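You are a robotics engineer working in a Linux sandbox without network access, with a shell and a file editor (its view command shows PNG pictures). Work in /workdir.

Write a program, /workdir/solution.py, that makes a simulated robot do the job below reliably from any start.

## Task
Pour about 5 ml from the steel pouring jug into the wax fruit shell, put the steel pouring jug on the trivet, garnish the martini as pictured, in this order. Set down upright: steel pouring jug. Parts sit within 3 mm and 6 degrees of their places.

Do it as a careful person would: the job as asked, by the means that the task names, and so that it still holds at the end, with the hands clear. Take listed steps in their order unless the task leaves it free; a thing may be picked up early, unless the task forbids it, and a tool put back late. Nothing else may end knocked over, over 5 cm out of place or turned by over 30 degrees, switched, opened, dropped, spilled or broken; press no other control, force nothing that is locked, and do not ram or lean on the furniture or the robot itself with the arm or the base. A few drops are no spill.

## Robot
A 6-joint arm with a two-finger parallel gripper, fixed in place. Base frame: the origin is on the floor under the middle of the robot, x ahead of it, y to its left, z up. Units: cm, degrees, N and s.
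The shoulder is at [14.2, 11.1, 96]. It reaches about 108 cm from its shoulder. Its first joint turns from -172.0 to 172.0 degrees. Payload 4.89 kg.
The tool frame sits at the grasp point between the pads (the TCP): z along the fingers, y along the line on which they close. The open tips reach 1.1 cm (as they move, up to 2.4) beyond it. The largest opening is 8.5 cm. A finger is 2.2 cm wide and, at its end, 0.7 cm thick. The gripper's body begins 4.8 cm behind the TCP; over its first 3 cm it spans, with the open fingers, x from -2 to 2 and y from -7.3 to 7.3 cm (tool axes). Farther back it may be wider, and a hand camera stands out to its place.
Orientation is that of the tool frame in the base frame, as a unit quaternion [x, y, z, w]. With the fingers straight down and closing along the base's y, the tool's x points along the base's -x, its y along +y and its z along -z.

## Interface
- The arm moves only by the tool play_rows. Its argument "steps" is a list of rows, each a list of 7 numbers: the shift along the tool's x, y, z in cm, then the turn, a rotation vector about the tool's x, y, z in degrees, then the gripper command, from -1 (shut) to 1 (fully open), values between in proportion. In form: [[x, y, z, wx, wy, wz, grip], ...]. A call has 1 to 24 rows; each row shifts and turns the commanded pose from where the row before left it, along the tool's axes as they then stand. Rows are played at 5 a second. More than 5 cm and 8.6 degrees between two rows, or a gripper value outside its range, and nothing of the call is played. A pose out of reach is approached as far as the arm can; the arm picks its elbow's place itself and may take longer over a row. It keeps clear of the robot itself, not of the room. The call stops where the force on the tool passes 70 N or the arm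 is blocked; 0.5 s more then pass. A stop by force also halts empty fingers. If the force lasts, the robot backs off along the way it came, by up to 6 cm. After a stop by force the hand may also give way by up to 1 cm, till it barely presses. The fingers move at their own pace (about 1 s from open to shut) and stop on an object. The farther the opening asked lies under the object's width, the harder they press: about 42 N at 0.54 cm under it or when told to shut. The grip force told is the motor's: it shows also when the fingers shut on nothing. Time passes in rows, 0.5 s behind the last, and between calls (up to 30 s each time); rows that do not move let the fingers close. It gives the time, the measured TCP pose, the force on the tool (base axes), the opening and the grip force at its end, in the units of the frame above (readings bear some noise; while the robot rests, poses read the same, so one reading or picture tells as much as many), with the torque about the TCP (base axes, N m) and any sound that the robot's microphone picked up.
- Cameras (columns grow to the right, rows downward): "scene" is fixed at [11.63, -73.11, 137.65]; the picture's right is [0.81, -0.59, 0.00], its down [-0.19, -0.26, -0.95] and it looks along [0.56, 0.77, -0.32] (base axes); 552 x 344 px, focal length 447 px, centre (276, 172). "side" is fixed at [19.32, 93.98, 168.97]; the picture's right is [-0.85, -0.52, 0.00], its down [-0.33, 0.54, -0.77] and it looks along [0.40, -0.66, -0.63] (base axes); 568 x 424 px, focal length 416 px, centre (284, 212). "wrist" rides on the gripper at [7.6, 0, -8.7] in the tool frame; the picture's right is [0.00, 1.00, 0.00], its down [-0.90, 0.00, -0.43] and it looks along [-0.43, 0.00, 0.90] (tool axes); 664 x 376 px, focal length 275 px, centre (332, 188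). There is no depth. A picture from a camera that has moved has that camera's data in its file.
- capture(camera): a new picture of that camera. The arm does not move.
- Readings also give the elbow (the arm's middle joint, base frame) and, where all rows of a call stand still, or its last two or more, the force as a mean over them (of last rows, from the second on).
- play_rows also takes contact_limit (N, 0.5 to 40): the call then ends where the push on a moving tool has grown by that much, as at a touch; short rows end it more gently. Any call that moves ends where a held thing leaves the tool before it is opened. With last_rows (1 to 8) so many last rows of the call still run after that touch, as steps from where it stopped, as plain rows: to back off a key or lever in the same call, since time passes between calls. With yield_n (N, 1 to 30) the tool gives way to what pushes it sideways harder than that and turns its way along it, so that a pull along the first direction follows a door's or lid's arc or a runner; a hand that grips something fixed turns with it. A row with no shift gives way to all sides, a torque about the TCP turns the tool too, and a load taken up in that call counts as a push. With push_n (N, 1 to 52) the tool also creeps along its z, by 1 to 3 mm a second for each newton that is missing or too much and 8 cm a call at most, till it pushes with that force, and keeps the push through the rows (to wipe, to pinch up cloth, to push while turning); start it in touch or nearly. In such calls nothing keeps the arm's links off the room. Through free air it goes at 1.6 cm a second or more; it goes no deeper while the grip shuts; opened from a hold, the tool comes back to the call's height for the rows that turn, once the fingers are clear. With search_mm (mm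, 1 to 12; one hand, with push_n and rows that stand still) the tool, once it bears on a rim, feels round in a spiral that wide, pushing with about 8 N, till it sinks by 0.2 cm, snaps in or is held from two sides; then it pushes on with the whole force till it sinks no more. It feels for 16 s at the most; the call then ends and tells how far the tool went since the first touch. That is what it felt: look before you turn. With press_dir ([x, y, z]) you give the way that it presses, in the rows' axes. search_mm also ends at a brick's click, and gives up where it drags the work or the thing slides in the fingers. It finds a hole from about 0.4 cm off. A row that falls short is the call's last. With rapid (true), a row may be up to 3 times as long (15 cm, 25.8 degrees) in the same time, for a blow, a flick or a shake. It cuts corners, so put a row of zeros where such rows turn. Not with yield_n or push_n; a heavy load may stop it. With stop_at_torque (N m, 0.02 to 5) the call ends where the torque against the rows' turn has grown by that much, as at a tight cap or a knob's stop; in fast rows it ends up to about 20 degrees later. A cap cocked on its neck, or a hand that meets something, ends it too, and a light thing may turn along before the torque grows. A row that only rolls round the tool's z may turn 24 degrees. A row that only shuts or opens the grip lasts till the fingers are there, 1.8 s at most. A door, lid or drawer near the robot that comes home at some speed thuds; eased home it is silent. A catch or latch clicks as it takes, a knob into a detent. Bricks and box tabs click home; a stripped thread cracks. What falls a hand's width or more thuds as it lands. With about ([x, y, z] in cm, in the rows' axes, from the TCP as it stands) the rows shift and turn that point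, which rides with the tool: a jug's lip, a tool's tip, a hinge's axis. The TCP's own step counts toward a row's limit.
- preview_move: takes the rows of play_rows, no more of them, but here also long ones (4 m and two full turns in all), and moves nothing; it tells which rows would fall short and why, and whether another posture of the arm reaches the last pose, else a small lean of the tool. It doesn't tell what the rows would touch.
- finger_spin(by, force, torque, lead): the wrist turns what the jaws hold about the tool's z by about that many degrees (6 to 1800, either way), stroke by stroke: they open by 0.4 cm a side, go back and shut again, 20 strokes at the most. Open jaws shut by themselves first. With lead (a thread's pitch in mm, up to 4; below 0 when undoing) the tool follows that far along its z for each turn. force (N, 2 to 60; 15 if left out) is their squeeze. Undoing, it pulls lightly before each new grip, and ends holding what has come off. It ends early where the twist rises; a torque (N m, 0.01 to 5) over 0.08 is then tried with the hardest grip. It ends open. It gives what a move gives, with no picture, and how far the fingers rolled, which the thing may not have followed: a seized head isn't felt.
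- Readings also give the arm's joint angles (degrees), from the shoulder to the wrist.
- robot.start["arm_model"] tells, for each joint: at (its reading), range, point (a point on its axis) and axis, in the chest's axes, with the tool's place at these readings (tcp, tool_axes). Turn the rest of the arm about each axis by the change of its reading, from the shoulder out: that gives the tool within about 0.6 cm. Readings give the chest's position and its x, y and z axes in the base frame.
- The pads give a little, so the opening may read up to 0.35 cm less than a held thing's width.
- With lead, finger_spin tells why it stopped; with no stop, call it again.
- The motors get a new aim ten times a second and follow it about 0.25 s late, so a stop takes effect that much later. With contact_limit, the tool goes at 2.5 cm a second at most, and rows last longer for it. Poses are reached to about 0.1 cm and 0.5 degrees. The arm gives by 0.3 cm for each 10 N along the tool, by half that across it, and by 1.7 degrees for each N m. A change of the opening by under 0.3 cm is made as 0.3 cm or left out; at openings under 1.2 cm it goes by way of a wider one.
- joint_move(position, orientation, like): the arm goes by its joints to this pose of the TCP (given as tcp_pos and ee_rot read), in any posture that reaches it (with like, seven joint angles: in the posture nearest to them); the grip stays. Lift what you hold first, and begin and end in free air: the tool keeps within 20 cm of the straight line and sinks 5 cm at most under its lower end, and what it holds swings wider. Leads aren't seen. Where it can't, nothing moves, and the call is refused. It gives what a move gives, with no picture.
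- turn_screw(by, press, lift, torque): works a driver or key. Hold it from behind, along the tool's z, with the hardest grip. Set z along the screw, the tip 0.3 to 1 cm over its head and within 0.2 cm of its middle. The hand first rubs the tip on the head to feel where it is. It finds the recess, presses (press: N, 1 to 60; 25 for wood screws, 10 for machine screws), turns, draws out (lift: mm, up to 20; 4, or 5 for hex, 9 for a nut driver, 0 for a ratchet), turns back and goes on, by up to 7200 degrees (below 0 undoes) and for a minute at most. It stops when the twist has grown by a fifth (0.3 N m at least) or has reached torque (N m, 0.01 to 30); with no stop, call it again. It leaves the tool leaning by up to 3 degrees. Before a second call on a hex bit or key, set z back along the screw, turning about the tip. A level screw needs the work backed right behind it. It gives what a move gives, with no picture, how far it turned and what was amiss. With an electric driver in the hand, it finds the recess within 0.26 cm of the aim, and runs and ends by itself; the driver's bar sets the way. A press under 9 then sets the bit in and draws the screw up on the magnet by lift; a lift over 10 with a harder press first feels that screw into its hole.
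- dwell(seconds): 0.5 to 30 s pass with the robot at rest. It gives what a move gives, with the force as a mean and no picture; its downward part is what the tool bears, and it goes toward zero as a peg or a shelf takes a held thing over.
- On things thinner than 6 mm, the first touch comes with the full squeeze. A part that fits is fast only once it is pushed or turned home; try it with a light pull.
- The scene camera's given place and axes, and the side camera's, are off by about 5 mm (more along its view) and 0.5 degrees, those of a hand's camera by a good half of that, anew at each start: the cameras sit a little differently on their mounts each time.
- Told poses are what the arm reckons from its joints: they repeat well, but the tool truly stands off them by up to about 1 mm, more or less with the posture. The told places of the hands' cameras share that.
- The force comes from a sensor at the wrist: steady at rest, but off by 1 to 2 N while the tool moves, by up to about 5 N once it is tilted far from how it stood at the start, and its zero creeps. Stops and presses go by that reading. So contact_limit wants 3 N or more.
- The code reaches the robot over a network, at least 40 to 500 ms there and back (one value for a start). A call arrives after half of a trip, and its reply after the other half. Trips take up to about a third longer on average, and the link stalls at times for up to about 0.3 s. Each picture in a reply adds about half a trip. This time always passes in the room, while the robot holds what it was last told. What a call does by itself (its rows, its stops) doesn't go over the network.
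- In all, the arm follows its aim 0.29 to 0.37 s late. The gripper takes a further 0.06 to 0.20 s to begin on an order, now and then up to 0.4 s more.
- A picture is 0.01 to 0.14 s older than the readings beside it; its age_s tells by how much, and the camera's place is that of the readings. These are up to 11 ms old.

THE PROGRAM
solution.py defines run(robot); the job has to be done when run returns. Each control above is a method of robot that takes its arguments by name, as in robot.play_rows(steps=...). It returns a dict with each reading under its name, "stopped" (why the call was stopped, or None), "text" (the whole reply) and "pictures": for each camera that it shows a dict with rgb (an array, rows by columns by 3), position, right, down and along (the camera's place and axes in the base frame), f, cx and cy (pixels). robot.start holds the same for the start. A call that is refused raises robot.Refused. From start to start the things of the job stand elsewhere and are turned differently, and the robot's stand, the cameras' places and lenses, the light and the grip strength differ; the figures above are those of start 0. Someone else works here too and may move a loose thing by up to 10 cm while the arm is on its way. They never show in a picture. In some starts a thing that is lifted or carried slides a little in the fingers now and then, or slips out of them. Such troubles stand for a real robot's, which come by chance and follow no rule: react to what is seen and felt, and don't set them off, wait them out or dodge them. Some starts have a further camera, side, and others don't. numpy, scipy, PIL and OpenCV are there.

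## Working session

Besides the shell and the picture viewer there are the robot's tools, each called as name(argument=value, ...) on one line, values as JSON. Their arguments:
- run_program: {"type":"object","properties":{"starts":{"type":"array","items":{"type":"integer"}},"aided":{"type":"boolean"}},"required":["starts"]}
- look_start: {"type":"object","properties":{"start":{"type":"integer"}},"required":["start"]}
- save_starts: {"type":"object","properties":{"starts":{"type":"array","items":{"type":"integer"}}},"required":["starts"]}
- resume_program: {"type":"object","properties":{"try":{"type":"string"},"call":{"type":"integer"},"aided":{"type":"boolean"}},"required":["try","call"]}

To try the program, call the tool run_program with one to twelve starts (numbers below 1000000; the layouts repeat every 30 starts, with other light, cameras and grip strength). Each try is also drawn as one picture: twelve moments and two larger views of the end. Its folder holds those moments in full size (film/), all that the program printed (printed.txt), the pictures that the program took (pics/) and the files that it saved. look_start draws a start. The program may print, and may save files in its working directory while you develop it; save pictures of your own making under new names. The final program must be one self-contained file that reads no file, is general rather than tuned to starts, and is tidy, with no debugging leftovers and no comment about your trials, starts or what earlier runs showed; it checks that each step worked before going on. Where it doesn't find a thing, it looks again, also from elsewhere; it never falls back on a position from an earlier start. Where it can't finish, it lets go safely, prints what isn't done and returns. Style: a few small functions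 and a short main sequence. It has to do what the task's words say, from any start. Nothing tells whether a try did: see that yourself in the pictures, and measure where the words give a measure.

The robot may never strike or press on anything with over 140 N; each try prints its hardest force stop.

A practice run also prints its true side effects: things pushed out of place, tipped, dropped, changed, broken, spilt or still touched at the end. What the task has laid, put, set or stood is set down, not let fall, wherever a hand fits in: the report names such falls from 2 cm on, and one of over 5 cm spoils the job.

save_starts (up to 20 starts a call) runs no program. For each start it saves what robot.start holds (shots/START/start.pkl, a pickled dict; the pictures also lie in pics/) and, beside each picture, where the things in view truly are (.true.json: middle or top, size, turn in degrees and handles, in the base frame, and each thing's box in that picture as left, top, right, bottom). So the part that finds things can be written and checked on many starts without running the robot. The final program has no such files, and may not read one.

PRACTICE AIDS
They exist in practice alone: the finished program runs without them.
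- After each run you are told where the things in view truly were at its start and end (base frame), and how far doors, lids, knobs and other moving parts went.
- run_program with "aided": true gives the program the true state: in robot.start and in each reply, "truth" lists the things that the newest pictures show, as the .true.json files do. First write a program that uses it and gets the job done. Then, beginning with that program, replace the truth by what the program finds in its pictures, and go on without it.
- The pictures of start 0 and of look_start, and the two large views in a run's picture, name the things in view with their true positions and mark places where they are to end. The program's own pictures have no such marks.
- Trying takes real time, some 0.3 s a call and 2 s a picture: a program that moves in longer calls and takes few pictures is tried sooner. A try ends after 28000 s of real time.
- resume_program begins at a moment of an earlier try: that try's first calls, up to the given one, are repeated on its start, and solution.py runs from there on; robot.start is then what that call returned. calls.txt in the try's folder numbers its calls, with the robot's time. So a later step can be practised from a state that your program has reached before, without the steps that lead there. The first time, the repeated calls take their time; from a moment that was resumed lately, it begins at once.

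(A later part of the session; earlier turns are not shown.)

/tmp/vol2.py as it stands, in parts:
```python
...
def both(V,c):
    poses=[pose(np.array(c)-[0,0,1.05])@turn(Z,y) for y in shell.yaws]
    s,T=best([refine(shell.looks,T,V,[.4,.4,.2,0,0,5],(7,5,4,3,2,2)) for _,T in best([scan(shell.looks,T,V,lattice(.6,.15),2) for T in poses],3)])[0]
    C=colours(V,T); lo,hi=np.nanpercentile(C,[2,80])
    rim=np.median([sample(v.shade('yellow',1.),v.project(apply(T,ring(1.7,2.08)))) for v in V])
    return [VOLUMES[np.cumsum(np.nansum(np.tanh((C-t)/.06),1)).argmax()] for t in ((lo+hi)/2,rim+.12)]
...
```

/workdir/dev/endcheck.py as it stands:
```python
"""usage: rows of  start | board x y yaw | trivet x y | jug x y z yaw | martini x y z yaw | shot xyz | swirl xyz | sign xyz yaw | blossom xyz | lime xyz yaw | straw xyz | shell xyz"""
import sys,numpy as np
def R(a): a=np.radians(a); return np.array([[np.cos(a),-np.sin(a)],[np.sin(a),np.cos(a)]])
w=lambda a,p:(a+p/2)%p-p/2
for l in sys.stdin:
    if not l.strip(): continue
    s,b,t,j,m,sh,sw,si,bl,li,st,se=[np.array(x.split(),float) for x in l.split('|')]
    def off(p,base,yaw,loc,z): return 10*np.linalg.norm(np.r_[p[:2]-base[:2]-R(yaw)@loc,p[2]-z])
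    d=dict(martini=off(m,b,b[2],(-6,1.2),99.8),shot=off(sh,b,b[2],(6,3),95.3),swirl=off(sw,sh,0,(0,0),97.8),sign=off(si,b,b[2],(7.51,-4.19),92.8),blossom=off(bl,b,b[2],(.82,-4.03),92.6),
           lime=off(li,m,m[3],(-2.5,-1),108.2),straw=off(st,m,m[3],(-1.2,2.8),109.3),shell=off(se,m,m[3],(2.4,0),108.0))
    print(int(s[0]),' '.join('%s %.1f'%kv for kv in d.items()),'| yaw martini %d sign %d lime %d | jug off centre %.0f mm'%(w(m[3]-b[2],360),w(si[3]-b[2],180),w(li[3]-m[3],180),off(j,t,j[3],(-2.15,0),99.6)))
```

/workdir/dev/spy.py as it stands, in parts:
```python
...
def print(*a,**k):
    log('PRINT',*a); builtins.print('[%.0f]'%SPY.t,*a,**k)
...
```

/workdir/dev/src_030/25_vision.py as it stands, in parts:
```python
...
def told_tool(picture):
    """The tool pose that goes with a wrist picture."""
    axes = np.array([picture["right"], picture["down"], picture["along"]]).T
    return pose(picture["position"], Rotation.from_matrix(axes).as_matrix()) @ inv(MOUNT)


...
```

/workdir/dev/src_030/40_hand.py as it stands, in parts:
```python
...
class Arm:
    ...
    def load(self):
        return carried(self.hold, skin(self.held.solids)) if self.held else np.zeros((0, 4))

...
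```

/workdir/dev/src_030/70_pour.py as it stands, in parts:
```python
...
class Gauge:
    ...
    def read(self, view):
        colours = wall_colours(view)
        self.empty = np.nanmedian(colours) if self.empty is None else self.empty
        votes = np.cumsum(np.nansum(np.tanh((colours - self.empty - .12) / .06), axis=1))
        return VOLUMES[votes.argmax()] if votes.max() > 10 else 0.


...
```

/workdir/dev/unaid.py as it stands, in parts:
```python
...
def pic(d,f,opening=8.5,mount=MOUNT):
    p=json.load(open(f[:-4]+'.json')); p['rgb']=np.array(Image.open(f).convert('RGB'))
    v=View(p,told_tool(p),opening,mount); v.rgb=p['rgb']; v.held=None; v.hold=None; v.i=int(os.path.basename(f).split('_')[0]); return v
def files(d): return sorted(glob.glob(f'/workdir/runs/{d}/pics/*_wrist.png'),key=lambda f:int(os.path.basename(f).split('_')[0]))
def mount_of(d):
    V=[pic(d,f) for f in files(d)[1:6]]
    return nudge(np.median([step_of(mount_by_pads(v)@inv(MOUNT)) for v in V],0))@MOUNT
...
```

run_program(starts=[129,130,131,132,133,134,135,136,137,138,139,140], aided=false)

```text
start 129: the program ran to its end; ended at 1023 s after 559 calls; force stops 0; side effects: none; picture: runs/033_start129/film.png
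truly, at the start (base frame, cm): steel pouring jug middle [57.5, -19.8, 97.8], turned 31.0 degrees; wax fruit shell middle [52.9, -6.1, 91.1], turned -114.0 degrees; trivet top [76.5, -39.5, 91.8], turned -90.0 degrees; serving board middle [50.8, 15.7, 90.9], turned -80.0 degrees; martini candle middle [62.1, 67.4, 94.2], turned -9.0 degrees; shot glass candle middle [62.9, 41.7, 95.6], turned 105.0 degrees; wax cream swirl middle [51.7, 43.3, 92.4], turned -8.0 degrees; name sign middle [46.7, 39.4, 92.4], turned -93.0 degrees; wax jasmine blossom middle [43.7, 52.1, 91.5], turned -114.0 degrees; wax lime slice middle [49.0, 54.8, 92.4], turned -93.0 degrees; striped wax straw middle [63.6, 36.6, 94.2], turned -93.0 degrees
truly, at the end (base frame, cm): steel pouring jug middle [75.5, -41.4, 99.6], turned 61.0 degrees; wax fruit shell middle [51.3, 19.5, 108.0], turned -83.0 degrees; trivet top [76.5, -39.5, 91.8], turned -90.0 degrees; serving board middle [50.8, 15.8, 90.9], turned -80.0 degrees; martini candle middle [51.0, 22.0, 99.8], turned -80.0 degrees; shot glass candle middle [54.9, 10.5, 95.3], turned 42.0 degrees; wax cream swirl middle [54.9, 10.5, 97.8], turned -31.0 degrees; name sign middle [48.1, 7.7, 92.8], turned 101.0 degrees; wax jasmine blossom middle [47.0, 14.3, 92.6], turned -140.0 degrees; wax lime slice middle [49.5, 24.3, 108.2], turned -82.0 degrees; striped wax straw middle [53.5, 23.6, 109.3], turned -113.0 degrees; garnish board middle [55.5, 45.5, 90.7], turned -93.0 degrees
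truly, parts that move: kitchen scale tare button slides from 0 (shut) to 2 (open) mm: -0 at the start, -0 to -0 on the way, -0 at the end; hot plate dial turns from 0 (shut) to 240 (open) degrees: 0 at the start, 0 to 0 on the way, 0 at the end
Done.

start 130: the program ran to its end; ended at 909 s after 519 calls; force stops 0; side effects: none; picture: runs/033_start130/film.png
truly, at the start (base frame, cm): steel pouring jug middle [46.3, -2.8, 97.8], turned 79.0 degrees; wax fruit shell middle [47.5, 10.0, 91.1], turned -103.0 degrees; trivet top [71.5, -24.5, 91.8], turned -90.0 degrees; serving board middle [45.7, 27.9, 90.9], turned -91.0 degrees; martini candle middle [53.0, 67.6, 99.9], turned 163.0 degrees; shot glass candle middle [46.7, 54.6, 95.6], turned 6.0 degrees; wax cream swirl middle [58.1, 55.1, 92.4], turned -55.0 degrees; name sign middle [41.2, 51.3, 92.4], turned -86.0 degrees; wax jasmine blossom middle [61.0, 44.3, 91.0], turned -161.0 degrees; wax lime slice middle [41.6, 66.9, 92.4], turned -86.0 degrees; striped wax straw middle [58.3, 50.5, 94.2], turned -86.0 degrees; martini leaflet middle [76.6, 34.9, 103.3], turned -94.0 degrees; garnish board middle [49.2, 58.4, 90.7], turned -86.0 degrees
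truly, at the end (base frame, cm): steel pouring jug middle [70.3, -26.3, 99.6], turned 60.0 degrees; wax fruit shell middle [46.7, 31.5, 108.0], turned -98.0 degrees; trivet top [71.5, -24.5, 91.8], turned -90.0 degrees; serving board middle [45.6, 27.9, 90.9], turned -90.0 degrees; martini candle middle [46.9, 33.9, 99.8], turned -92.0 degrees; shot glass candle middle [48.6, 21.9, 95.3], turned -24.0 degrees; wax cream swirl middle [48.6, 21.8, 97.8], turned -45.0 degrees; name sign middle [41.4, 20.4, 92.8], turned 90.0 degrees; wax jasmine blossom middle [41.6, 27.2, 92.6], turned -98.0 degrees; wax lime slice middle [46.0, 36.4, 108.2], turned -93.0 degrees; striped wax straw middle [49.7, 35.0, 109.3], turned -118.0 degrees; martini leaflet middle [76.6, 34.9, 103.3], turned -94.0 degrees
truly, parts that move: hot plate dial turns from 0 (shut) to 240 (open) degrees: 0 at the start, 0 to 0 on the way, 0 at the end; kitchen scale tare button slides from 0 (shut) to 2 (open) mm: -0 at the start, -0 to -0 on the way, -0 at the end; garland stem turns from 0 (shut) to 70 (open) degrees: 0 at the start, 0 to 0 on the way, 0 at the end
Done.

start 131: the program ran to its end; ended at 1126 s after 695 calls; force stops 0; side effects: none; picture: runs/033_start131/film.png
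truly, at the start (base frame, cm): steel pouring jug middle [64.1, -9.1, 97.8], turned 63.0 degrees; wax fruit shell middle [62.4, 6.4, 91.1], turned -80.0 degrees; trivet top [81.5, -29.5, 91.8], turned -90.0 degrees; serving board middle [59.0, 25.3, 90.9], turned 24.0 degrees; martini candle middle [63.0, 63.7, 99.9], turned 87.0 degrees; shot glass candle middle [63.5, 49.7, 95.6], turned 165.0 degrees; wax cream swirl middle [54.3, 42.3, 91.8], turned -26.0 degrees; name sign middle [51.6, 49.0, 92.4], turned -92.0 degrees; wax jasmine blossom middle [52.0, 58.0, 92.3], turned -92.0 degrees; wax lime slice middle [53.7, 64.4, 92.4], turned -92.0 degrees; striped wax straw middle [68.5, 46.3, 94.2], turned -92.0 degrees
truly, at the end (base frame, cm): steel pouring jug middle [79.7, -30.5, 99.6], turned 30.0 degrees; wax fruit shell middle [55.4, 25.0, 108.0], turned 27.0 degrees; trivet top [81.5, -29.5, 91.8], turned -90.0 degrees; serving board middle [59.1, 25.2, 90.9], turned 24.0 degrees; martini candle middle [53.2, 23.9, 99.8], turned 25.0 degrees; shot glass candle middle [63.3, 30.4, 95.3], turned 129.0 degrees; wax cream swirl middle [63.3, 30.5, 97.8], turned -150.0 degrees; name sign middle [67.6, 24.5, 92.8], turned -156.0 degrees; wax jasmine blossom middle [61.5, 21.9, 92.6], turned -36.0 degrees; wax lime slice middle [51.3, 22.0, 108.2], turned -155.0 degrees; striped wax straw middle [50.9, 26.0, 109.3], turned -83.0 degrees
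truly, parts that move: kitchen scale tare button slides from 0 (shut) to 2 (open) mm: -0 at the start, -0 to -0 on the way, -0 at the end; hot plate dial turns from 0 (shut) to 240 (open) degrees: 0 at the start, 0 to 0 on the way, 0 at the end; garland stem turns from 0 (shut) to 70 (open) degrees: 0 at the start, 0 to 0 on the way, 0 at the end
the martini candle has slipped in the fingers
the martini candle has slipped in the fingers
the martini candle has slipped in the fingers
Done.

start 132: the program ran to its end; ended at 857 s after 541 calls; force stops 0; side effects: none; picture: runs/033_start132/film.png
truly, at the start (base frame, cm): steel pouring jug middle [58.1, -5.8, 97.8], turned 67.0 degrees; wax fruit shell middle [52.6, 16.1, 91.1], turned -72.0 degrees; trivet top [76.5, -19.5, 91.8], turned -90.0 degrees; serving board middle [54.7, 37.2, 90.9], turned -2.0 degrees; martini candle middle [60.9, 71.9, 99.9], turned 11.0 degrees; shot glass candle middle [65.4, 59.9, 95.6], turned 102.0 degrees; wax cream swirl middle [48.4, 50.7, 91.7], turned -19.0 degrees; name sign middle [47.5, 57.5, 92.4], turned -90.0 degrees; wax jasmine blossom middle [43.8, 63.9, 91.5], turned -91.0 degrees; wax lime slice middle [49.0, 73.0, 92.4], turned -90.0 degrees; striped wax straw middle [64.5, 55.5, 94.2], turned -90.0 degrees
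truly, at the end (base frame, cm): steel pouring jug middle [75.4, -21.3, 99.6], turned 60.0 degrees; wax fruit shell middle [51.4, 38.6, 108.0], turned -10.0 degrees; trivet top [76.5, -19.5, 91.8], turned -90.0 degrees; serving board middle [54.7, 37.3, 90.9], turned -2.0 degrees; martini candle middle [48.8, 38.7, 99.8], turned -3.0 degrees; shot glass candle middle [60.8, 40.0, 95.3], turned 69.0 degrees; wax cream swirl middle [60.8, 40.0, 97.8], turned -15.0 degrees; name sign middle [62.0, 32.7, 92.8], turned 177.0 degrees; wax jasmine blossom middle [55.4, 33.2, 92.6], turned -2.0 degrees; wax lime slice middle [46.3, 38.0, 108.2], turned 176.0 degrees; striped wax straw middle [47.8, 41.6, 109.3], turned -108.0 degrees
truly, parts that move: hot plate dial turns from 0 (shut) to 240 (open) degrees: 0 at the start, 0 to 0 on the way, 0 at the end; kitchen scale tare button slides from 0 (shut) to 2 (open) mm: -0 at the start, -0 to -0 on the way, -0 at the end; garland stem turns from 0 (shut) to 70 (open) degrees: 0 at the start, 0 to 0 on the way, 0 at the end
Done.

start 133: the program ran to its end; ended at 1053 s after 522 calls; force stops 0; side effects: none; picture: runs/033_start133/film.png
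truly, at the start (base frame, cm): steel pouring jug middle [51.3, -1.8, 97.8], turned -33.0 degrees; wax fruit shell middle [58.0, 12.8, 91.1], turned -99.0 degrees; trivet top [76.5, -19.5, 91.8], turned -90.0 degrees; serving board middle [53.4, 33.8, 90.9], turned -59.0 degrees; martini candle middle [61.9, 66.8, 99.9], turned -60.0 degrees; shot glass candle middle [56.0, 55.5, 95.6], turned -90.0 degrees; wax cream swirl middle [53.2, 77.2, 91.7], turned 114.0 degrees; name sign middle [47.5, 57.5, 92.4], turned -90.0 degrees; wax jasmine blossom middle [47.5, 66.5, 92.3], turned -90.0 degrees; wax lime slice middle [49.0, 73.0, 92.4], turned -90.0 degrees; striped wax straw middle [64.5, 55.5, 94.2], turned -90.0 degrees
truly, at the end (base frame, cm): steel pouring jug middle [75.3, -21.4, 99.6], turned 59.0 degrees; wax fruit shell middle [52.5, 37.4, 108.0], turned -64.0 degrees; trivet top [76.5, -19.5, 91.8], turned -90.0 degrees; serving board middle [53.3, 33.8, 90.9], turned -59.0 degrees; martini candle middle [51.4, 39.5, 99.8], turned -59.0 degrees; shot glass candle middle [59.0, 30.2, 95.3], turned -119.0 degrees; wax cream swirl middle [59.0, 30.2, 97.8], turned 30.0 degrees; name sign middle [53.6, 25.2, 92.8], turned 121.0 degrees; wax jasmine blossom middle [50.3, 31.0, 92.6], turned -178.0 degrees; wax lime slice middle [49.2, 41.1, 108.2], turned -60.0 degrees; striped wax straw middle [53.2, 42.0, 109.3], turned -119.0 degrees
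truly, parts that move: hot plate dial turns from 0 (shut) to 240 (open) degrees: 0 at the start, 0 to 0 on the way, 0 at the end; kitchen scale tare button slides from 0 (shut) to 2 (open) mm: -0 at the start, -0 to -0 on the way, -0 at the end; garland stem turns from 0 (shut) to 70 (open) degrees: 0 at the start, -0.1 to 0 on the way, -0.1 at the end
Done.

start 134: the program ran to its end; ended at 957 s after 539 calls; force stops 0; side effects: none; picture: runs/033_start134/film.png
truly, at the start (base frame, cm): steel pouring jug middle [62.1, -17.2, 97.8], turned 61.0 degrees; wax fruit shell middle [61.9, -2.6, 91.1], turned -104.0 degrees; trivet top [81.5, -34.5, 91.8], turned -90.0 degrees; serving board middle [60.2, 19.1, 90.9], turned -66.0 degrees; martini candle middle [71.7, 60.1, 99.9], turned -1.0 degrees; shot glass candle middle [64.6, 41.1, 95.6], turned -14.0 degrees; wax cream swirl middle [59.5, 47.8, 92.4], turned -90.0 degrees; name sign middle [52.8, 42.4, 92.4], turned -90.0 degrees; wax jasmine blossom middle [62.3, 62.9, 91.0], turned 18.0 degrees; wax lime slice middle [54.2, 57.9, 92.4], turned -90.0 degrees; striped wax straw middle [69.8, 40.6, 94.2], turned -90.0 degrees
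truly, at the end (base frame, cm): steel pouring jug middle [79.4, -34.9, 99.6], turned 12.0 degrees; wax fruit shell middle [59.8, 22.8, 108.0], turned -64.0 degrees; trivet top [81.5, -34.5, 91.8], turned -90.0 degrees; serving board middle [60.3, 19.1, 90.9], turned -66.0 degrees; martini candle middle [59.0, 25.1, 99.8], turned -68.0 degrees; shot glass candle middle [65.4, 14.8, 95.3], turned -81.0 degrees; wax cream swirl middle [65.3, 14.8, 97.8], turned -90.0 degrees; name sign middle [59.5, 10.6, 92.8], turned 113.0 degrees; wax jasmine blossom middle [57.0, 16.8, 92.6], turned -62.0 degrees; wax lime slice middle [57.2, 27.0, 108.2], turned -68.0 degrees; striped wax straw middle [61.1, 27.2, 109.3], turned -113.0 degrees
truly, parts that move: kitchen scale tare button slides from 0 (shut) to 2 (open) mm: -0 at the start, -0 to -0 on the way, -0 at the end; hot plate dial turns from 0 (shut) to 240 (open) degrees: 0 at the start, 0 to 0 on the way, 0 at the end
Done.

start 135: the program ran to its end; ended at 1230 s after 774 calls; force stops 0; side effects: none; picture: runs/033_start135/film.png
truly, at the start (base frame, cm): steel pouring jug middle [54.5, -14.6, 97.8], turned 73.0 degrees; wax fruit shell middle [54.7, -1.7, 91.1], turned -90.0 degrees; trivet top [71.5, -34.5, 91.8], turned -90.0 degrees; serving board middle [51.8, 18.2, 90.9], turned 108.0 degrees; martini candle middle [57.2, 52.9, 99.9], turned -136.0 degrees; shot glass candle middle [53.0, 41.2, 95.6], turned 84.0 degrees; wax cream swirl middle [59.4, 35.7, 91.8], turned 27.0 degrees; name sign middle [42.4, 42.4, 92.4], turned -90.0 degrees; wax jasmine blossom middle [37.1, 41.6, 91.0], turned 147.0 degrees; wax lime slice middle [44.0, 57.9, 92.4], turned -90.0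 degrees; striped wax straw middle [59.4, 40.3, 94.2], turned -90.0 degrees; garnish board middle [51.0, 48.9, 90.7], turned -90.0 degrees
truly, at the end (base frame, cm): steel pouring jug middle [70.0, -36.0, 99.6], turned 45.0 degrees; wax fruit shell middle [54.7, -1.7, 91.1], turned -90.0 degrees; trivet top [71.5, -34.5, 91.8], turned -90.0 degrees; serving board middle [51.7, 17.8, 90.9], turned 108.0 degrees; martini candle middle [52.4, 11.7, 99.8], turned 108.0 degrees; shot glass candle middle [47.0, 22.6, 95.3], turned 103.0 degrees; wax cream swirl middle [47.0, 22.6, 97.8], turned 61.0 degrees; name sign middle [53.4, 26.2, 92.8], turned -72.0 degrees; wax jasmine blossom middle [55.3, 19.8, 92.6], turned 169.0 degrees; wax lime slice middle [54.2, 9.8, 108.2], turned -72.0 degrees; striped wax straw middle [50.1, 9.6, 109.3], turned -102.0 degrees; martini leaflet middle [76.4, 29.1, 103.3], turned -90.0 degrees
truly, parts that move: kitchen scale tare button slides from 0 (shut) to 2 (open) mm: -0 at the start, -0 to -0 on the way, -0 at the end; hot plate dial turns from 0 (shut) to 240 (open) degrees: 0 at the start, 0 to 0 on the way, 0 at the end; garland stem turns from 0 (shut) to 70 (open) degrees: 0 at the start, -0.1 to 0 on the way, -0.1 at the end; garland stem turns from 0 (shut) to 70 (open) degrees: 0.6 at the start, 0.6 to 0.6 on the way, 0.6 at the end; garland stem turns from 0 (shut) to 70 (open) degrees: 0 at the start, 0 to 0 on the way, 0 at the end; garland stem turns from 0 (shut) to 70 (open) degrees: 0.2 at the start, 0.2 to 0.2 on the way, 0.2 at the end; garland stem turns from 0 (shut) to 70 (open) degrees: 0 at the start, 0 to 0 on the way, 0 at the end
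the wax lime slice did not come up
the arm was held up on its way
the wax lime slice has slipped in the fingers
the wax lime slice was not found
the wax lime slice was not found
Not done: placing the wax lime slice, placing the wax fruit shell

start 136: the program ran to its end; ended at 921 s after 529 calls; force stops 0; side effects: none; picture: runs/033_start136/film.png
truly, at the start (base frame, cm): steel pouring jug middle [56.3, -15.4, 97.8], turned 90.0 degrees; wax fruit shell middle [63.6, 3.3, 91.1], turned -86.0 degrees; trivet top [81.5, -34.5, 91.8], turned -90.0 degrees; serving board middle [64.7, 20.3, 90.9], turned -99.0 degrees; martini candle middle [62.6, 59.5, 99.9], turned 118.0 degrees; shot glass candle middle [56.3, 43.6, 95.6], turned 119.0 degrees; wax cream swirl middle [48.0, 49.2, 92.4], turned -21.0 degrees; name sign middle [49.5, 42.5, 92.4], turned -91.0 degrees; wax jasmine blossom middle [52.2, 36.8, 91.5], turned -66.0 degrees; wax lime slice middle [51.3, 58.0, 92.4], turned -91.0 degrees; striped wax straw middle [66.4, 40.2, 94.2], turned -91.0 degrees
truly, at the end (base frame, cm): steel pouring jug middle [79.4, -34.9, 99.6], turned 14.0 degrees; wax fruit shell middle [66.2, 23.8, 108.0], turned -101.0 degrees; trivet top [81.5, -34.5, 91.8], turned -90.0 degrees; serving board middle [64.6, 20.5, 90.9], turned -99.0 degrees; martini candle middle [66.7, 26.3, 99.8], turned -100.0 degrees; shot glass candle middle [66.7, 14.1, 95.3], turned 66.0 degrees; wax cream swirl middle [66.7, 14.1, 97.8], turned -90.0 degrees; name sign middle [59.4, 13.7, 92.8], turned -99.0 degrees; wax jasmine blossom middle [60.5, 20.3, 92.6], turned -98.0 degrees; wax lime slice middle [66.1, 28.9, 108.2], turned -100.0 degrees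; striped wax straw middle [69.7, 27.0, 109.3], turned -87.0 degrees
truly, parts that move: kitchen scale tare button slides from 0 (shut) to 2 (open) mm: -0 at the start, -0 to -0 on the way, -0 at the end; hot plate dial turns from 0 (shut) to 240 (open) degrees: 0 at the start, 0 to 0 on the way, 0 at the end; garland stem turns from 0 (shut) to 70 (open) degrees: 0 at the start, 0 to 0 on the way, 0 at the end; garland stem turns from 0 (shut) to 70 (open) degrees: 0.2 at the start, 0.2 to 0.2 on the way, 0.2 at the end; garland stem turns from 0 (shut) to 70 (open) degrees: 0 at the start, 0 to 0 on the way, 0 at the end
Done.

start 137: the program ran to its end; ended at 1116 s after 545 calls; force stops 0; side effects: none; picture: runs/033_start137/film.png
truly, at the start (base frame, cm): steel pouring jug middle [53.0, -4.7, 97.8], turned -15.0 degrees; wax fruit shell middle [47.6, 13.2, 91.1], turned -79.0 degrees; trivet top [71.5, -24.5, 91.8], turned -90.0 degrees; serving board middle [48.9, 32.9, 90.9], turned -10.0 degrees; martini candle middle [45.6, 80.1, 94.2], turned -126.0 degrees; shot glass candle middle [48.4, 49.6, 95.6], turned -112.0 degrees; wax cream swirl middle [37.1, 48.1, 91.8], turned 38.0 degrees; name sign middle [41.8, 51.6, 92.4], turned -93.0 degrees; wax jasmine blossom middle [42.3, 60.6, 92.3], turned -93.0 degrees; wax lime slice middle [44.1, 67.0, 92.4], turned -93.0 degrees; striped wax straw middle [58.7, 48.7, 94.2], turned -93.0 degrees
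truly, at the end (base frame, cm): steel pouring jug middle [70.4, -26.3, 99.6], turned 60.0 degrees; wax fruit shell middle [45.4, 34.7, 108.0], turned -1.0 degrees; trivet top [71.5, -24.5, 91.8], turned -90.0 degrees; serving board middle [48.8, 32.9, 90.9], turned -10.0 degrees; martini candle middle [43.0, 35.1, 99.8], turned -9.0 degrees; shot glass candle middle [55.2, 34.9, 95.3], turned -121.0 degrees; wax cream swirl middle [55.3, 34.8, 97.8], turned 0.0 degrees; name sign middle [55.4, 27.5, 92.8], turned 170.0 degrees; wax jasmine blossom middle [48.9, 28.8, 92.6], turned -130.0 degrees; wax lime slice middle [40.4, 34.6, 108.2], turned 170.0 degrees; striped wax straw middle [42.3, 38.1, 109.3], turned -117.0 degrees; martini leaflet middle [77.3, 34.6, 103.3], turned -93.0 degrees
truly, parts that move: hot plate dial turns from 0 (shut) to 240 (open) degrees: 0 at the start, 0 to 0 on the way, 0 at the end; kitchen scale tare button slides from 0 (shut) to 2 (open) mm: -0 at the start, -0 to -0 on the way, -0 at the end; garland stem turns from 0 (shut) to 70 (open) degrees: 0 at the start, 0 to 0 on the way, 0 at the end
Done.

start 138: the program ran to its end; ended at 900 s after 542 calls; force stops 0; side effects: none; picture: runs/033_start138/film.png
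truly, at the start (base frame, cm): steel pouring jug middle [67.3, -6.1, 97.8], turned 13.0 degrees; wax fruit shell middle [64.2, 10.0, 91.1], turned -76.0 degrees; trivet top [81.5, -24.5, 91.8], turned -90.0 degrees; serving board middle [58.6, 28.5, 90.9], turned 75.0 degrees; martini candle middle [64.1, 69.7, 99.9], turned -111.0 degrees; shot glass candle middle [57.3, 54.6, 95.6], turned -118.0 degrees; wax cream swirl middle [67.8, 54.6, 92.4], turned 82.0 degrees; name sign middle [52.5, 52.5, 92.4], turned -90.0 degrees; wax jasmine blossom middle [48.9, 65.6, 91.5], turned -44.0 degrees; wax lime slice middle [54.0, 68.0, 92.4], turned -90.0 degrees; striped wax straw middle [69.5, 50.5, 94.2], turned -90.0 degrees
truly, at the end (base frame, cm): steel pouring jug middle [80.3, -26.3, 99.6], turned 59.0 degrees; wax fruit shell middle [56.4, 25.2, 108.0], turned -78.0 degrees; trivet top [81.5, -24.5, 91.8], turned -90.0 degrees; serving board middle [58.6, 28.5, 90.9], turned 75.0 degrees; martini candle middle [55.9, 22.9, 99.8], turned 74.0 degrees; shot glass candle middle [57.3, 35.0, 95.3], turned -130.0 degrees; wax cream swirl middle [57.2, 35.1, 97.8], turned 61.0 degrees; name sign middle [64.6, 34.6, 92.8], turned -105.0 degrees; wax jasmine blossom middle [62.6, 28.3, 92.6], turned 31.0 degrees; wax lime slice middle [56.2, 20.3, 108.2], turned -106.0 degrees; striped wax straw middle [52.9, 22.5, 109.3], turned -135.0 degrees
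truly, parts that move: kitchen scale tare button slides from 0 (shut) to 2 (open) mm: -0 at the start, -0 to -0 on the way, -0 at the end; hot plate dial turns from 0 (shut) to 240 (open) degrees: 0 at the start, 0 to 0 on the way, 0 at the end; garland stem turns from 0 (shut) to 70 (open) degrees: 0 at the start, 0 to 0 on the way, 0 at the end
Done.

start 139: the program ran to its end; ended at 871 s after 510 calls; force stops 0; side effects: none; picture: runs/033_start139/film.png
truly, at the start (base frame, cm): steel pouring jug middle [58.2, -7.5, 97.8], turned -166.0 degrees; wax fruit shell middle [55.1, 7.9, 91.1], turned -71.0 degrees; trivet top [76.5, -29.5, 91.8], turned -90.0 degrees; serving board middle [52.5, 25.3, 90.9], turned 173.0 degrees; martini candle middle [61.0, 55.3, 99.9], turned -81.0 degrees; shot glass candle middle [54.2, 44.3, 95.6], turned 45.0 degrees; wax cream swirl middle [50.6, 59.9, 92.4], turned 176.0 degrees; name sign middle [45.3, 48.4, 92.4], turned -93.0 degrees; wax jasmine blossom middle [45.7, 57.4, 92.3], turned -93.0 degrees; wax lime slice middle [47.6, 63.8, 92.4], turned -93.0 degrees; striped wax straw middle [62.2, 45.6, 94.2], turned -93.0 degrees
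truly, at the end (base frame, cm): steel pouring jug middle [74.9, -30.9, 99.6], turned 45.0 degrees; wax fruit shell middle [56.0, 23.7, 108.0], turned -35.0 degrees; trivet top [76.5, -29.5, 91.8], turned -90.0 degrees; serving board middle [52.6, 25.3, 90.9], turned 173.0 degrees; martini candle middle [58.5, 23.4, 99.8], turned 174.0 degrees; shot glass candle middle [46.3, 23.1, 95.3], turned 38.0 degrees; wax cream swirl middle [46.2, 23.1, 97.8], turned 105.0 degrees; name sign middle [45.8, 30.5, 92.8], turned -7.0 degrees; wax jasmine blossom middle [52.3, 29.4, 92.6], turned -128.0 degrees; wax lime slice middle [61.1, 24.1, 108.2], turned 172.0 degrees; striped wax straw middle [59.4, 20.4, 109.3], turned -128.0 degrees
truly, parts that move: kitchen scale tare button slides from 0 (shut) to 2 (open) mm: -0 at the start, -0 to -0 on the way, -0 at the end; hot plate dial turns from 0 (shut) to 240 (open) degrees: 0 at the start, 0 to 0 on the way, 0 at the end; thermometer needle turns from -45 (shut) to 225 (open) degrees: 0 at the start, 0 to 0 on the way, 0 at the end; garland stem turns from 0 (shut) to 70 (open) degrees: 0.6 at the start, 0.6 to 0.6 on the way, 0.6 at the end
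Done.

start 140: the program ran to its end; ended at 1017 s after 579 calls; force stops 0; side effects: none; picture: runs/033_start140/film.png
truly, at the start (base frame, cm): steel pouring jug middle [57.3, -8.6, 97.8], turned 73.0 degrees; wax fruit shell middle [64.4, 5.3, 91.1], turned -96.0 degrees; trivet top [81.5, -29.5, 91.8], turned -90.0 degrees; serving board middle [58.7, 24.1, 90.9], turned -23.0 degrees; martini candle middle [53.6, 72.1, 94.2], turned 173.0 degrees; shot glass candle middle [67.1, 47.4, 95.6], turned -153.0 degrees; wax cream swirl middle [60.4, 47.5, 92.4], turned 19.0 degrees; name sign middle [52.3, 42.8, 92.4], turned -82.0 degrees; wax jasmine blossom middle [51.1, 51.8, 92.3], turned -82.0 degrees; wax lime slice middle [51.7, 58.4, 92.4], turned -82.0 degrees; striped wax straw middle [69.4, 43.2, 94.2], turned -82.0 degrees; garnish board middle [59.8, 50.4, 90.7], turned -82.0 degrees
truly, at the end (base frame, cm): steel pouring jug middle [79.6, -30.6, 99.6], turned 29.0 degrees; wax fruit shell middle [55.8, 26.5, 108.0], turned -18.0 degrees; trivet top [81.5, -29.5, 91.8], turned -90.0 degrees; serving board middle [58.7, 24.1, 90.9], turned -23.0 degrees; martini candle middle [53.6, 27.5, 99.8], turned -22.0 degrees; shot glass candle middle [65.3, 24.5, 95.3], turned -146.0 degrees; wax cream swirl middle [65.3, 24.5, 97.8], turned -14.0 degrees; name sign middle [64.0, 17.3, 92.8], turned 157.0 degrees; wax jasmine blossom middle [57.7, 20.1, 92.6], turned -141.0 degrees; wax lime slice middle [50.9, 27.6, 108.2], turned -23.0 degrees; striped wax straw middle [53.5, 30.5, 109.3], turned -106.0 degrees
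truly, parts that move: kitchen scale tare button slides from 0 (shut) to 2 (open) mm: -0 at the start, -0 to -0 on the way, -0 at the end; hot plate dial turns from 0 (shut) to 240 (open) degrees: 0 at the start, 0 to 0 on the way, 0 at the end; garland stem turns from 0 (shut) to 70 (open) degrees: 0 at the start, 0 to 0 on the way, 0 at the end; garland stem turns from 0 (shut) to 70 (open) degrees: 0 at the start, 0 to 0 on the way, 0 at the end; garland stem turns from 0 (shut) to 70 (open) degrees: -0.1 at the start, -0.1 to -0.1 on the way, -0.1 at the end; garland stem turns from 0 (shut) to 70 (open) degrees: 0.6 at the start, 0.6 to 0.6 on the way, 0.6 at the end; garland stem turns from 0 (shut) to 70 (open) degrees: 0 at the start, 0 to 0 on the way, 0 at the end
Done.
```

```bash
cd /workdir && python dev/endcheck.py <<'E'
129|50.8 15.8 -80|76.5 -39.5|75.5 -41.4 99.6 61|51.0 22.0 99.8 -80|54.9 10.5 95.3|54.9 10.5 97.8|48.1 7.7 92.8 101|47.0 14.3 92.6|49.5 24.3 108.2 -82|53.5 23.6 109.3|51.3 19.5 108.0
130|45.6 27.9 -90|71.5 -24.5|70.3 -26.3 99.6 60|46.9 33.9 99.8 -92|48.6 21.9 95.3|48.6 21.8 97.8|41.4 20.4 92.8 90|41.6 27.2 92.6|46.0 36.4 108.2 -93|49.7 35.0 109.3|46.7 31.5 108.0
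131|59.1 25.2 24|81.5 -29.5|79.7 -30.5 99.6 30|53.2 23.9 99.8 25|63.3 30.4 95.3|63.3 30.5 97.8|67.6 24.5 92.8 -156|61.5 21.9 92.6|51.3 22.0 108.2 -155|50.9 26.0 109.3|55.4 25.0 108.0
132|54.7 37.3 -2|76.5 -19.5|75.4 -21.3 99.6 60|48.8 38.7 99.8 -3|60.8 40.0 95.3|60.8 40.0 97.8|62.0 32.7 92.8 177|55.4 33.2 92.6|46.3 38.0 108.2 176|47.8 41.6 109.3|51.4 38.6 108.0
133|53.3 33.8 -59|76.5 -19.5|75.3 -21.4 99.6 59|51.4 39.5 99.8 -59|59.0 30.2 95.3|59.0 30.2 97.8|53.6 25.2 92.8 121|50.3 31.0 92.6|49.2 41.1 108.2 -60|53.2 42.0 109.3|52.5 37.4 108.0
134|60.3 19.1 -66|81.5 -34.5|79.4 -34.9 99.6 12|59.0 25.1 99.8 -68|65.4 14.8 95.3|65.3 14.8 97.8|59.5 10.6 92.8 113|57.0 16.8 92.6|57.2 27.0 108.2 -68|61.1 27.2 109.3|59.8 22.8 108.0
135|51.7 17.8 108|71.5 -34.5|70.0 -36.0 99.6 45|52.4 11.7 99.8 108|47.0 22.6 95.3|47.0 22.6 97.8|53.4 26.2 92.8 -72|55.3 19.8 92.6|54.2 9.8 108.2 -72|50.1 9.6 109.3|54.7 -1.7 91.1
136|64.6 20.5 -99|81.5 -34.5|79.4 -34.9 99.6 14|66.7 26.3 99.8 -100|66.7 14.1 95.3|66.7 14.1 97.8|59.4 13.7 92.8 -99|60.5 20.3 92.6|66.1 28.9 108.2 -100|69.7 27.0 109.3|66.2 23.8 108.0
137|48.8 32.9 -10|71.5 -24.5|70.4 -26.3 99.6 60|43.0 35.1 99.8 -9|55.2 34.9 95.3|55.3 34.8 97.8|55.4 27.5 92.8 170|48.9 28.8 92.6|40.4 34.6 108.2 170|42.3 38.1 109.3|45.4 34.7 108.0
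138|58.6 28.5 75|81.5 -24.5|80.3 -26.3 99.6 59|55.9 22.9 99.8 74|57.3 35.0 95.3|57.2 35.1 97.8|64.6 34.6 92.8 -105|62.6 28.3 92.6|56.2 20.3 108.2 -106|52.9 22.5 109.3|56.4 25.2 108.0
139|52.6 25.3 173|76.5 -29.5|74.9 -30.9 99.6 45|58.5 23.4 99.8 174|46.3 23.1 95.3|46.2 23.1 97.8|45.8 30.5 92.8 -7|52.3 29.4 92.6|61.1 24.1 108.2 172|59.4 20.4 109.3|56.0 23.7 108.0
140|58.7 24.1 -23|81.5 -29.5|79.6 -30.6 99.6 29|53.6 27.5 99.8 -22|65.3 24.5 95.3|65.3 24.5 97.8|64.0 17.3 92.8 157|57.7 20.1 92.6|50.9 27.6 108.2 -23|53.5 30.5 109.3|55.8 26.5 108.0
E
cat > /tmp/vol3.py <<'E'
src=open('/tmp/vol2.py').read().split("if __name__")[0]; exec(src)
E={129:(51.3,19.5),130:(46.7,31.5),131:(55.4,25.0),132:(51.4,38.6),133:(52.5,37.4),134:(59.8,22.8),136:(66.2,23.8),137:(45.4,34.7),138:(56.4,25.2),139:(56.0,23.7),140:(55.8,26.5)}
for k,c in E.items():
    d=f'033_start{k}'; m=mount_of(d); print(k,'%.1f ml'%both([pic(d,f,5.4,m) for f in files(d)[-3:]],(*c,108.))[1],end='; ')
print()
d='033_start135'; fs=files(d); print(len(fs))
for n,f in enumerate(fs):
    if n>len(fs)-125: p=json.load(open(f[:-4]+'.json')); print(os.path.basename(f)[:-10],told_tool(p)[:3,3].round(0).astype(int),end=' ')
E
OMP_NUM_THREADS=1 python /tmp/vol3.py
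```

```text
129 martini 1.0 shot 1.4 swirl 0.0 sign 1.2 blossom 0.3 lime 0.8 straw 0.8 shell 1.8 | yaw martini 0 sign 1 lime -2 | jug off centre 0 mm
130 martini 1.0 shot 0.0 swirl 1.0 sign 0.1 blossom 1.2 lime 0.4 straw 0.4 shell 1.2 | yaw martini -2 sign 0 lime -1 | jug off centre 1 mm
131 martini 0.8 shot 0.6 swirl 1.0 sign 1.0 blossom 0.5 lime 0.8 straw 0.8 shell 0.9 | yaw martini 1 sign 0 lime 0 | jug off centre 1 mm
132 martini 0.6 shot 0.9 swirl 0.0 sign 1.6 blossom 0.5 lime 1.7 straw 0.7 shell 2.0 | yaw martini -1 sign -1 lime -1 | jug off centre 1 mm
133 martini 1.7 shot 0.4 swirl 0.0 sign 0.2 blossom 0.4 lime 0.6 straw 0.3 shell 1.4 | yaw martini 0 sign 0 lime -1 | jug off centre 1 mm
134 martini 0.5 shot 0.9 swirl 1.0 sign 0.7 blossom 1.0 lime 0.8 straw 0.8 shell 1.2 | yaw martini -2 sign -1 lime 0 | jug off centre 0 mm
135 martini 0.3 shot 0.2 swirl 0.0 sign 0.5 blossom 0.3 lime 1.9 straw 0.9 shell 232.6 | yaw martini 0 sign 0 lime 0 | jug off centre 0 mm
136 martini 0.7 shot 0.8 swirl 0.0 sign 1.2 blossom 0.2 lime 0.6 straw 0.3 shell 1.6 | yaw martini -1 sign 0 lime 0 | jug off centre 1 mm
137 martini 1.0 shot 0.9 swirl 1.4 sign 0.7 blossom 0.1 lime 1.0 straw 0.7 shell 0.4 | yaw martini 1 sign 0 lime -1 | jug off centre 1 mm
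138 martini 1.2 shot 0.8 swirl 1.4 sign 0.7 blossom 1.2 lime 0.8 straw 0.3 shell 1.6 | yaw martini -1 sign 0 lime 0 | jug off centre 1 mm
139 martini 0.9 shot 0.5 swirl 1.0 sign 1.9 blossom 0.2 lime 0.3 straw 0.9 shell 1.2 | yaw martini 1 sign 0 lime -2 | jug off centre 1 mm
140 martini 0.7 shot 1.0 swirl 0.0 sign 0.3 blossom 1.8 lime 0.9 straw 0.6 shell 1.0 | yaw martini 1 sign 0 lime -1 | jug off centre 1 mm
129 4.6 ml; 130 4.6 ml; 131 4.9 ml; 132 4.3 ml; 133 4.9 ml; 134 4.9 ml; 136 5.5 ml; 137 4.9 ml; 138 6.3 ml; 139 5.2 ml; 140 4.2 ml; 
295
510 [ 44   9 119] 512 [ 50   9 117] 515 [ 50   9 114] 524 [ 43   9 114] 526 [ 47  15 116] 528 [ 54  16 114] 530 [41 51 97] 532 [38 58 99] 534 [41 65 97] 537 [ 42  64 100] 539 [ 42  52 100] 541 [44 58 99] 548 [41 51 97] 550 [38 58 99] 552 [41 65 97] 556 [ 42  63 101] 558 [ 42  51 100] 560 [44 57 99] 564 [44 57 98] 569 [41 40 97] 571 [45 46 99] 573 [52 46 97] 575 [ 39  37 109] 577 [ 50  37 109] 579 [ 56  47 109] 581 [51 44 96] 583 [55 50 98] 585 [62 51 96] 588 [56 53 97] 590 [50 43 97] 592 [55 47 97] 597 [57 46 97] 599 [ 60  11 116] 601 [ 55   8 113] 604 [ 55   8 111] 612 [ 60  11 116] 614 [ 55   8 113] 617 [ 55   8 111] 625 [ 60  11 116] 627 [ 55   8 113] 631 [ 55   9 111] 639 [ 60  11 116] 641 [ 55   8 113] 644 [ 55   9 111] 652 [ 60  11 116] 654 [ 55   8 113] 657 [ 55   9 111] 665 [ 60  11 116] 667 [ 55   8 113] 672 [ 50   5 103] 674 [ 59   5 104] 676 [64  3 96] 678 [ 52  -4 108] 680 [ 61  -6 102] 682 [ 71   0 102] 684 [ 40  17 109] 686 [ 41   6 109] 688 [ 51   0 109] 690 [ 63  17 109] 692 [ 63   6 109] 694 [ 72   0 109] 696 [ 41  -8 106] 698 [ 47 -16 103] 700 [ 58 -18 106] 702 [48 -1 97] 704 [ 54   2 101] 706 [61 -1 97] 708 [ 52  17 111] 710 [ 61  23 108] 713 [ 61  33 105] 715 [ 41   5 109] 717 [ 50   0 107] 719 [ 60   5 109] 721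 [ 43  -6 109] 723 [ 49 -15 109] 725 [ 60 -16 109] 727 [ 40  34 109] 729 [ 50  28 109] 731 [ 60  34 109] 733 [ 57 -27 109] 735 [ 48 -33 109] 737 [ 47 -44 109] 740 [ 44  46 109] 742 [ 53  52 109] 744 [ 54  63 109] 747 [ 49  60 104] 749 [ 54  69 108] 751 [ 48  78 111] 754 [63 12 99] 756 [ 63   3 100] 758 [55 -1 99] 760 [ 68   6 107] 762 [ 56   5 109] 764 [ 50  -4 107] 766 [ 46  18 109] 768 [ 40   8 109] 770 [ 46  -2 109] 772 [ 62  17 109] 774 [ 63   6 109] 776 [ 72   0 109] 778 [ 41  -7 106] 780 [ 47 -16 103] 782 [ 58 -17 106] 784 [ 52  17 111] 786 [ 61  23 108] 788 [ 61  34 105] 791 [ 40   5 109] 793 [ 50   0 107] 795 [ 60   5 109] 797 [ 43  -6 109] 799 [ 49 -15 109] 801 [ 60 -16 109] 803 [ 41  34 109] 805 [ 50  28 109] 807 [ 60  34 109] 809 [ 57 -27 109] 811 [ 48 -33 109] 813 [ 47 -44 109] 816 [ 44  46 109] 818 [ 53  52 109] 820 [ 54  63 109] 822 [ 48  60 105] 824 [ 54  69 108] 826 [ 48  78 111] 
```

```bash
cd /workdir && python - <<'E'
from PIL import Image,ImageDraw
ids=[592,597,604,617,644,657,665,667,672,674,676,678]
W,H=498,282
im=Image.new('RGB',(W*3,H*4))
for k,i in enumerate(ids):
    p=Image.open(f'runs/033_start135/pics/{i}_wrist.png').convert('RGB').resize((W,H)); ImageDraw.Draw(p).text((4,4),str(i),fill=(255,0,0)); im.paste(p,(k%3*W,k//3*H))
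im.save('/tmp/m135.png')
E
```

```text
(no output)
```

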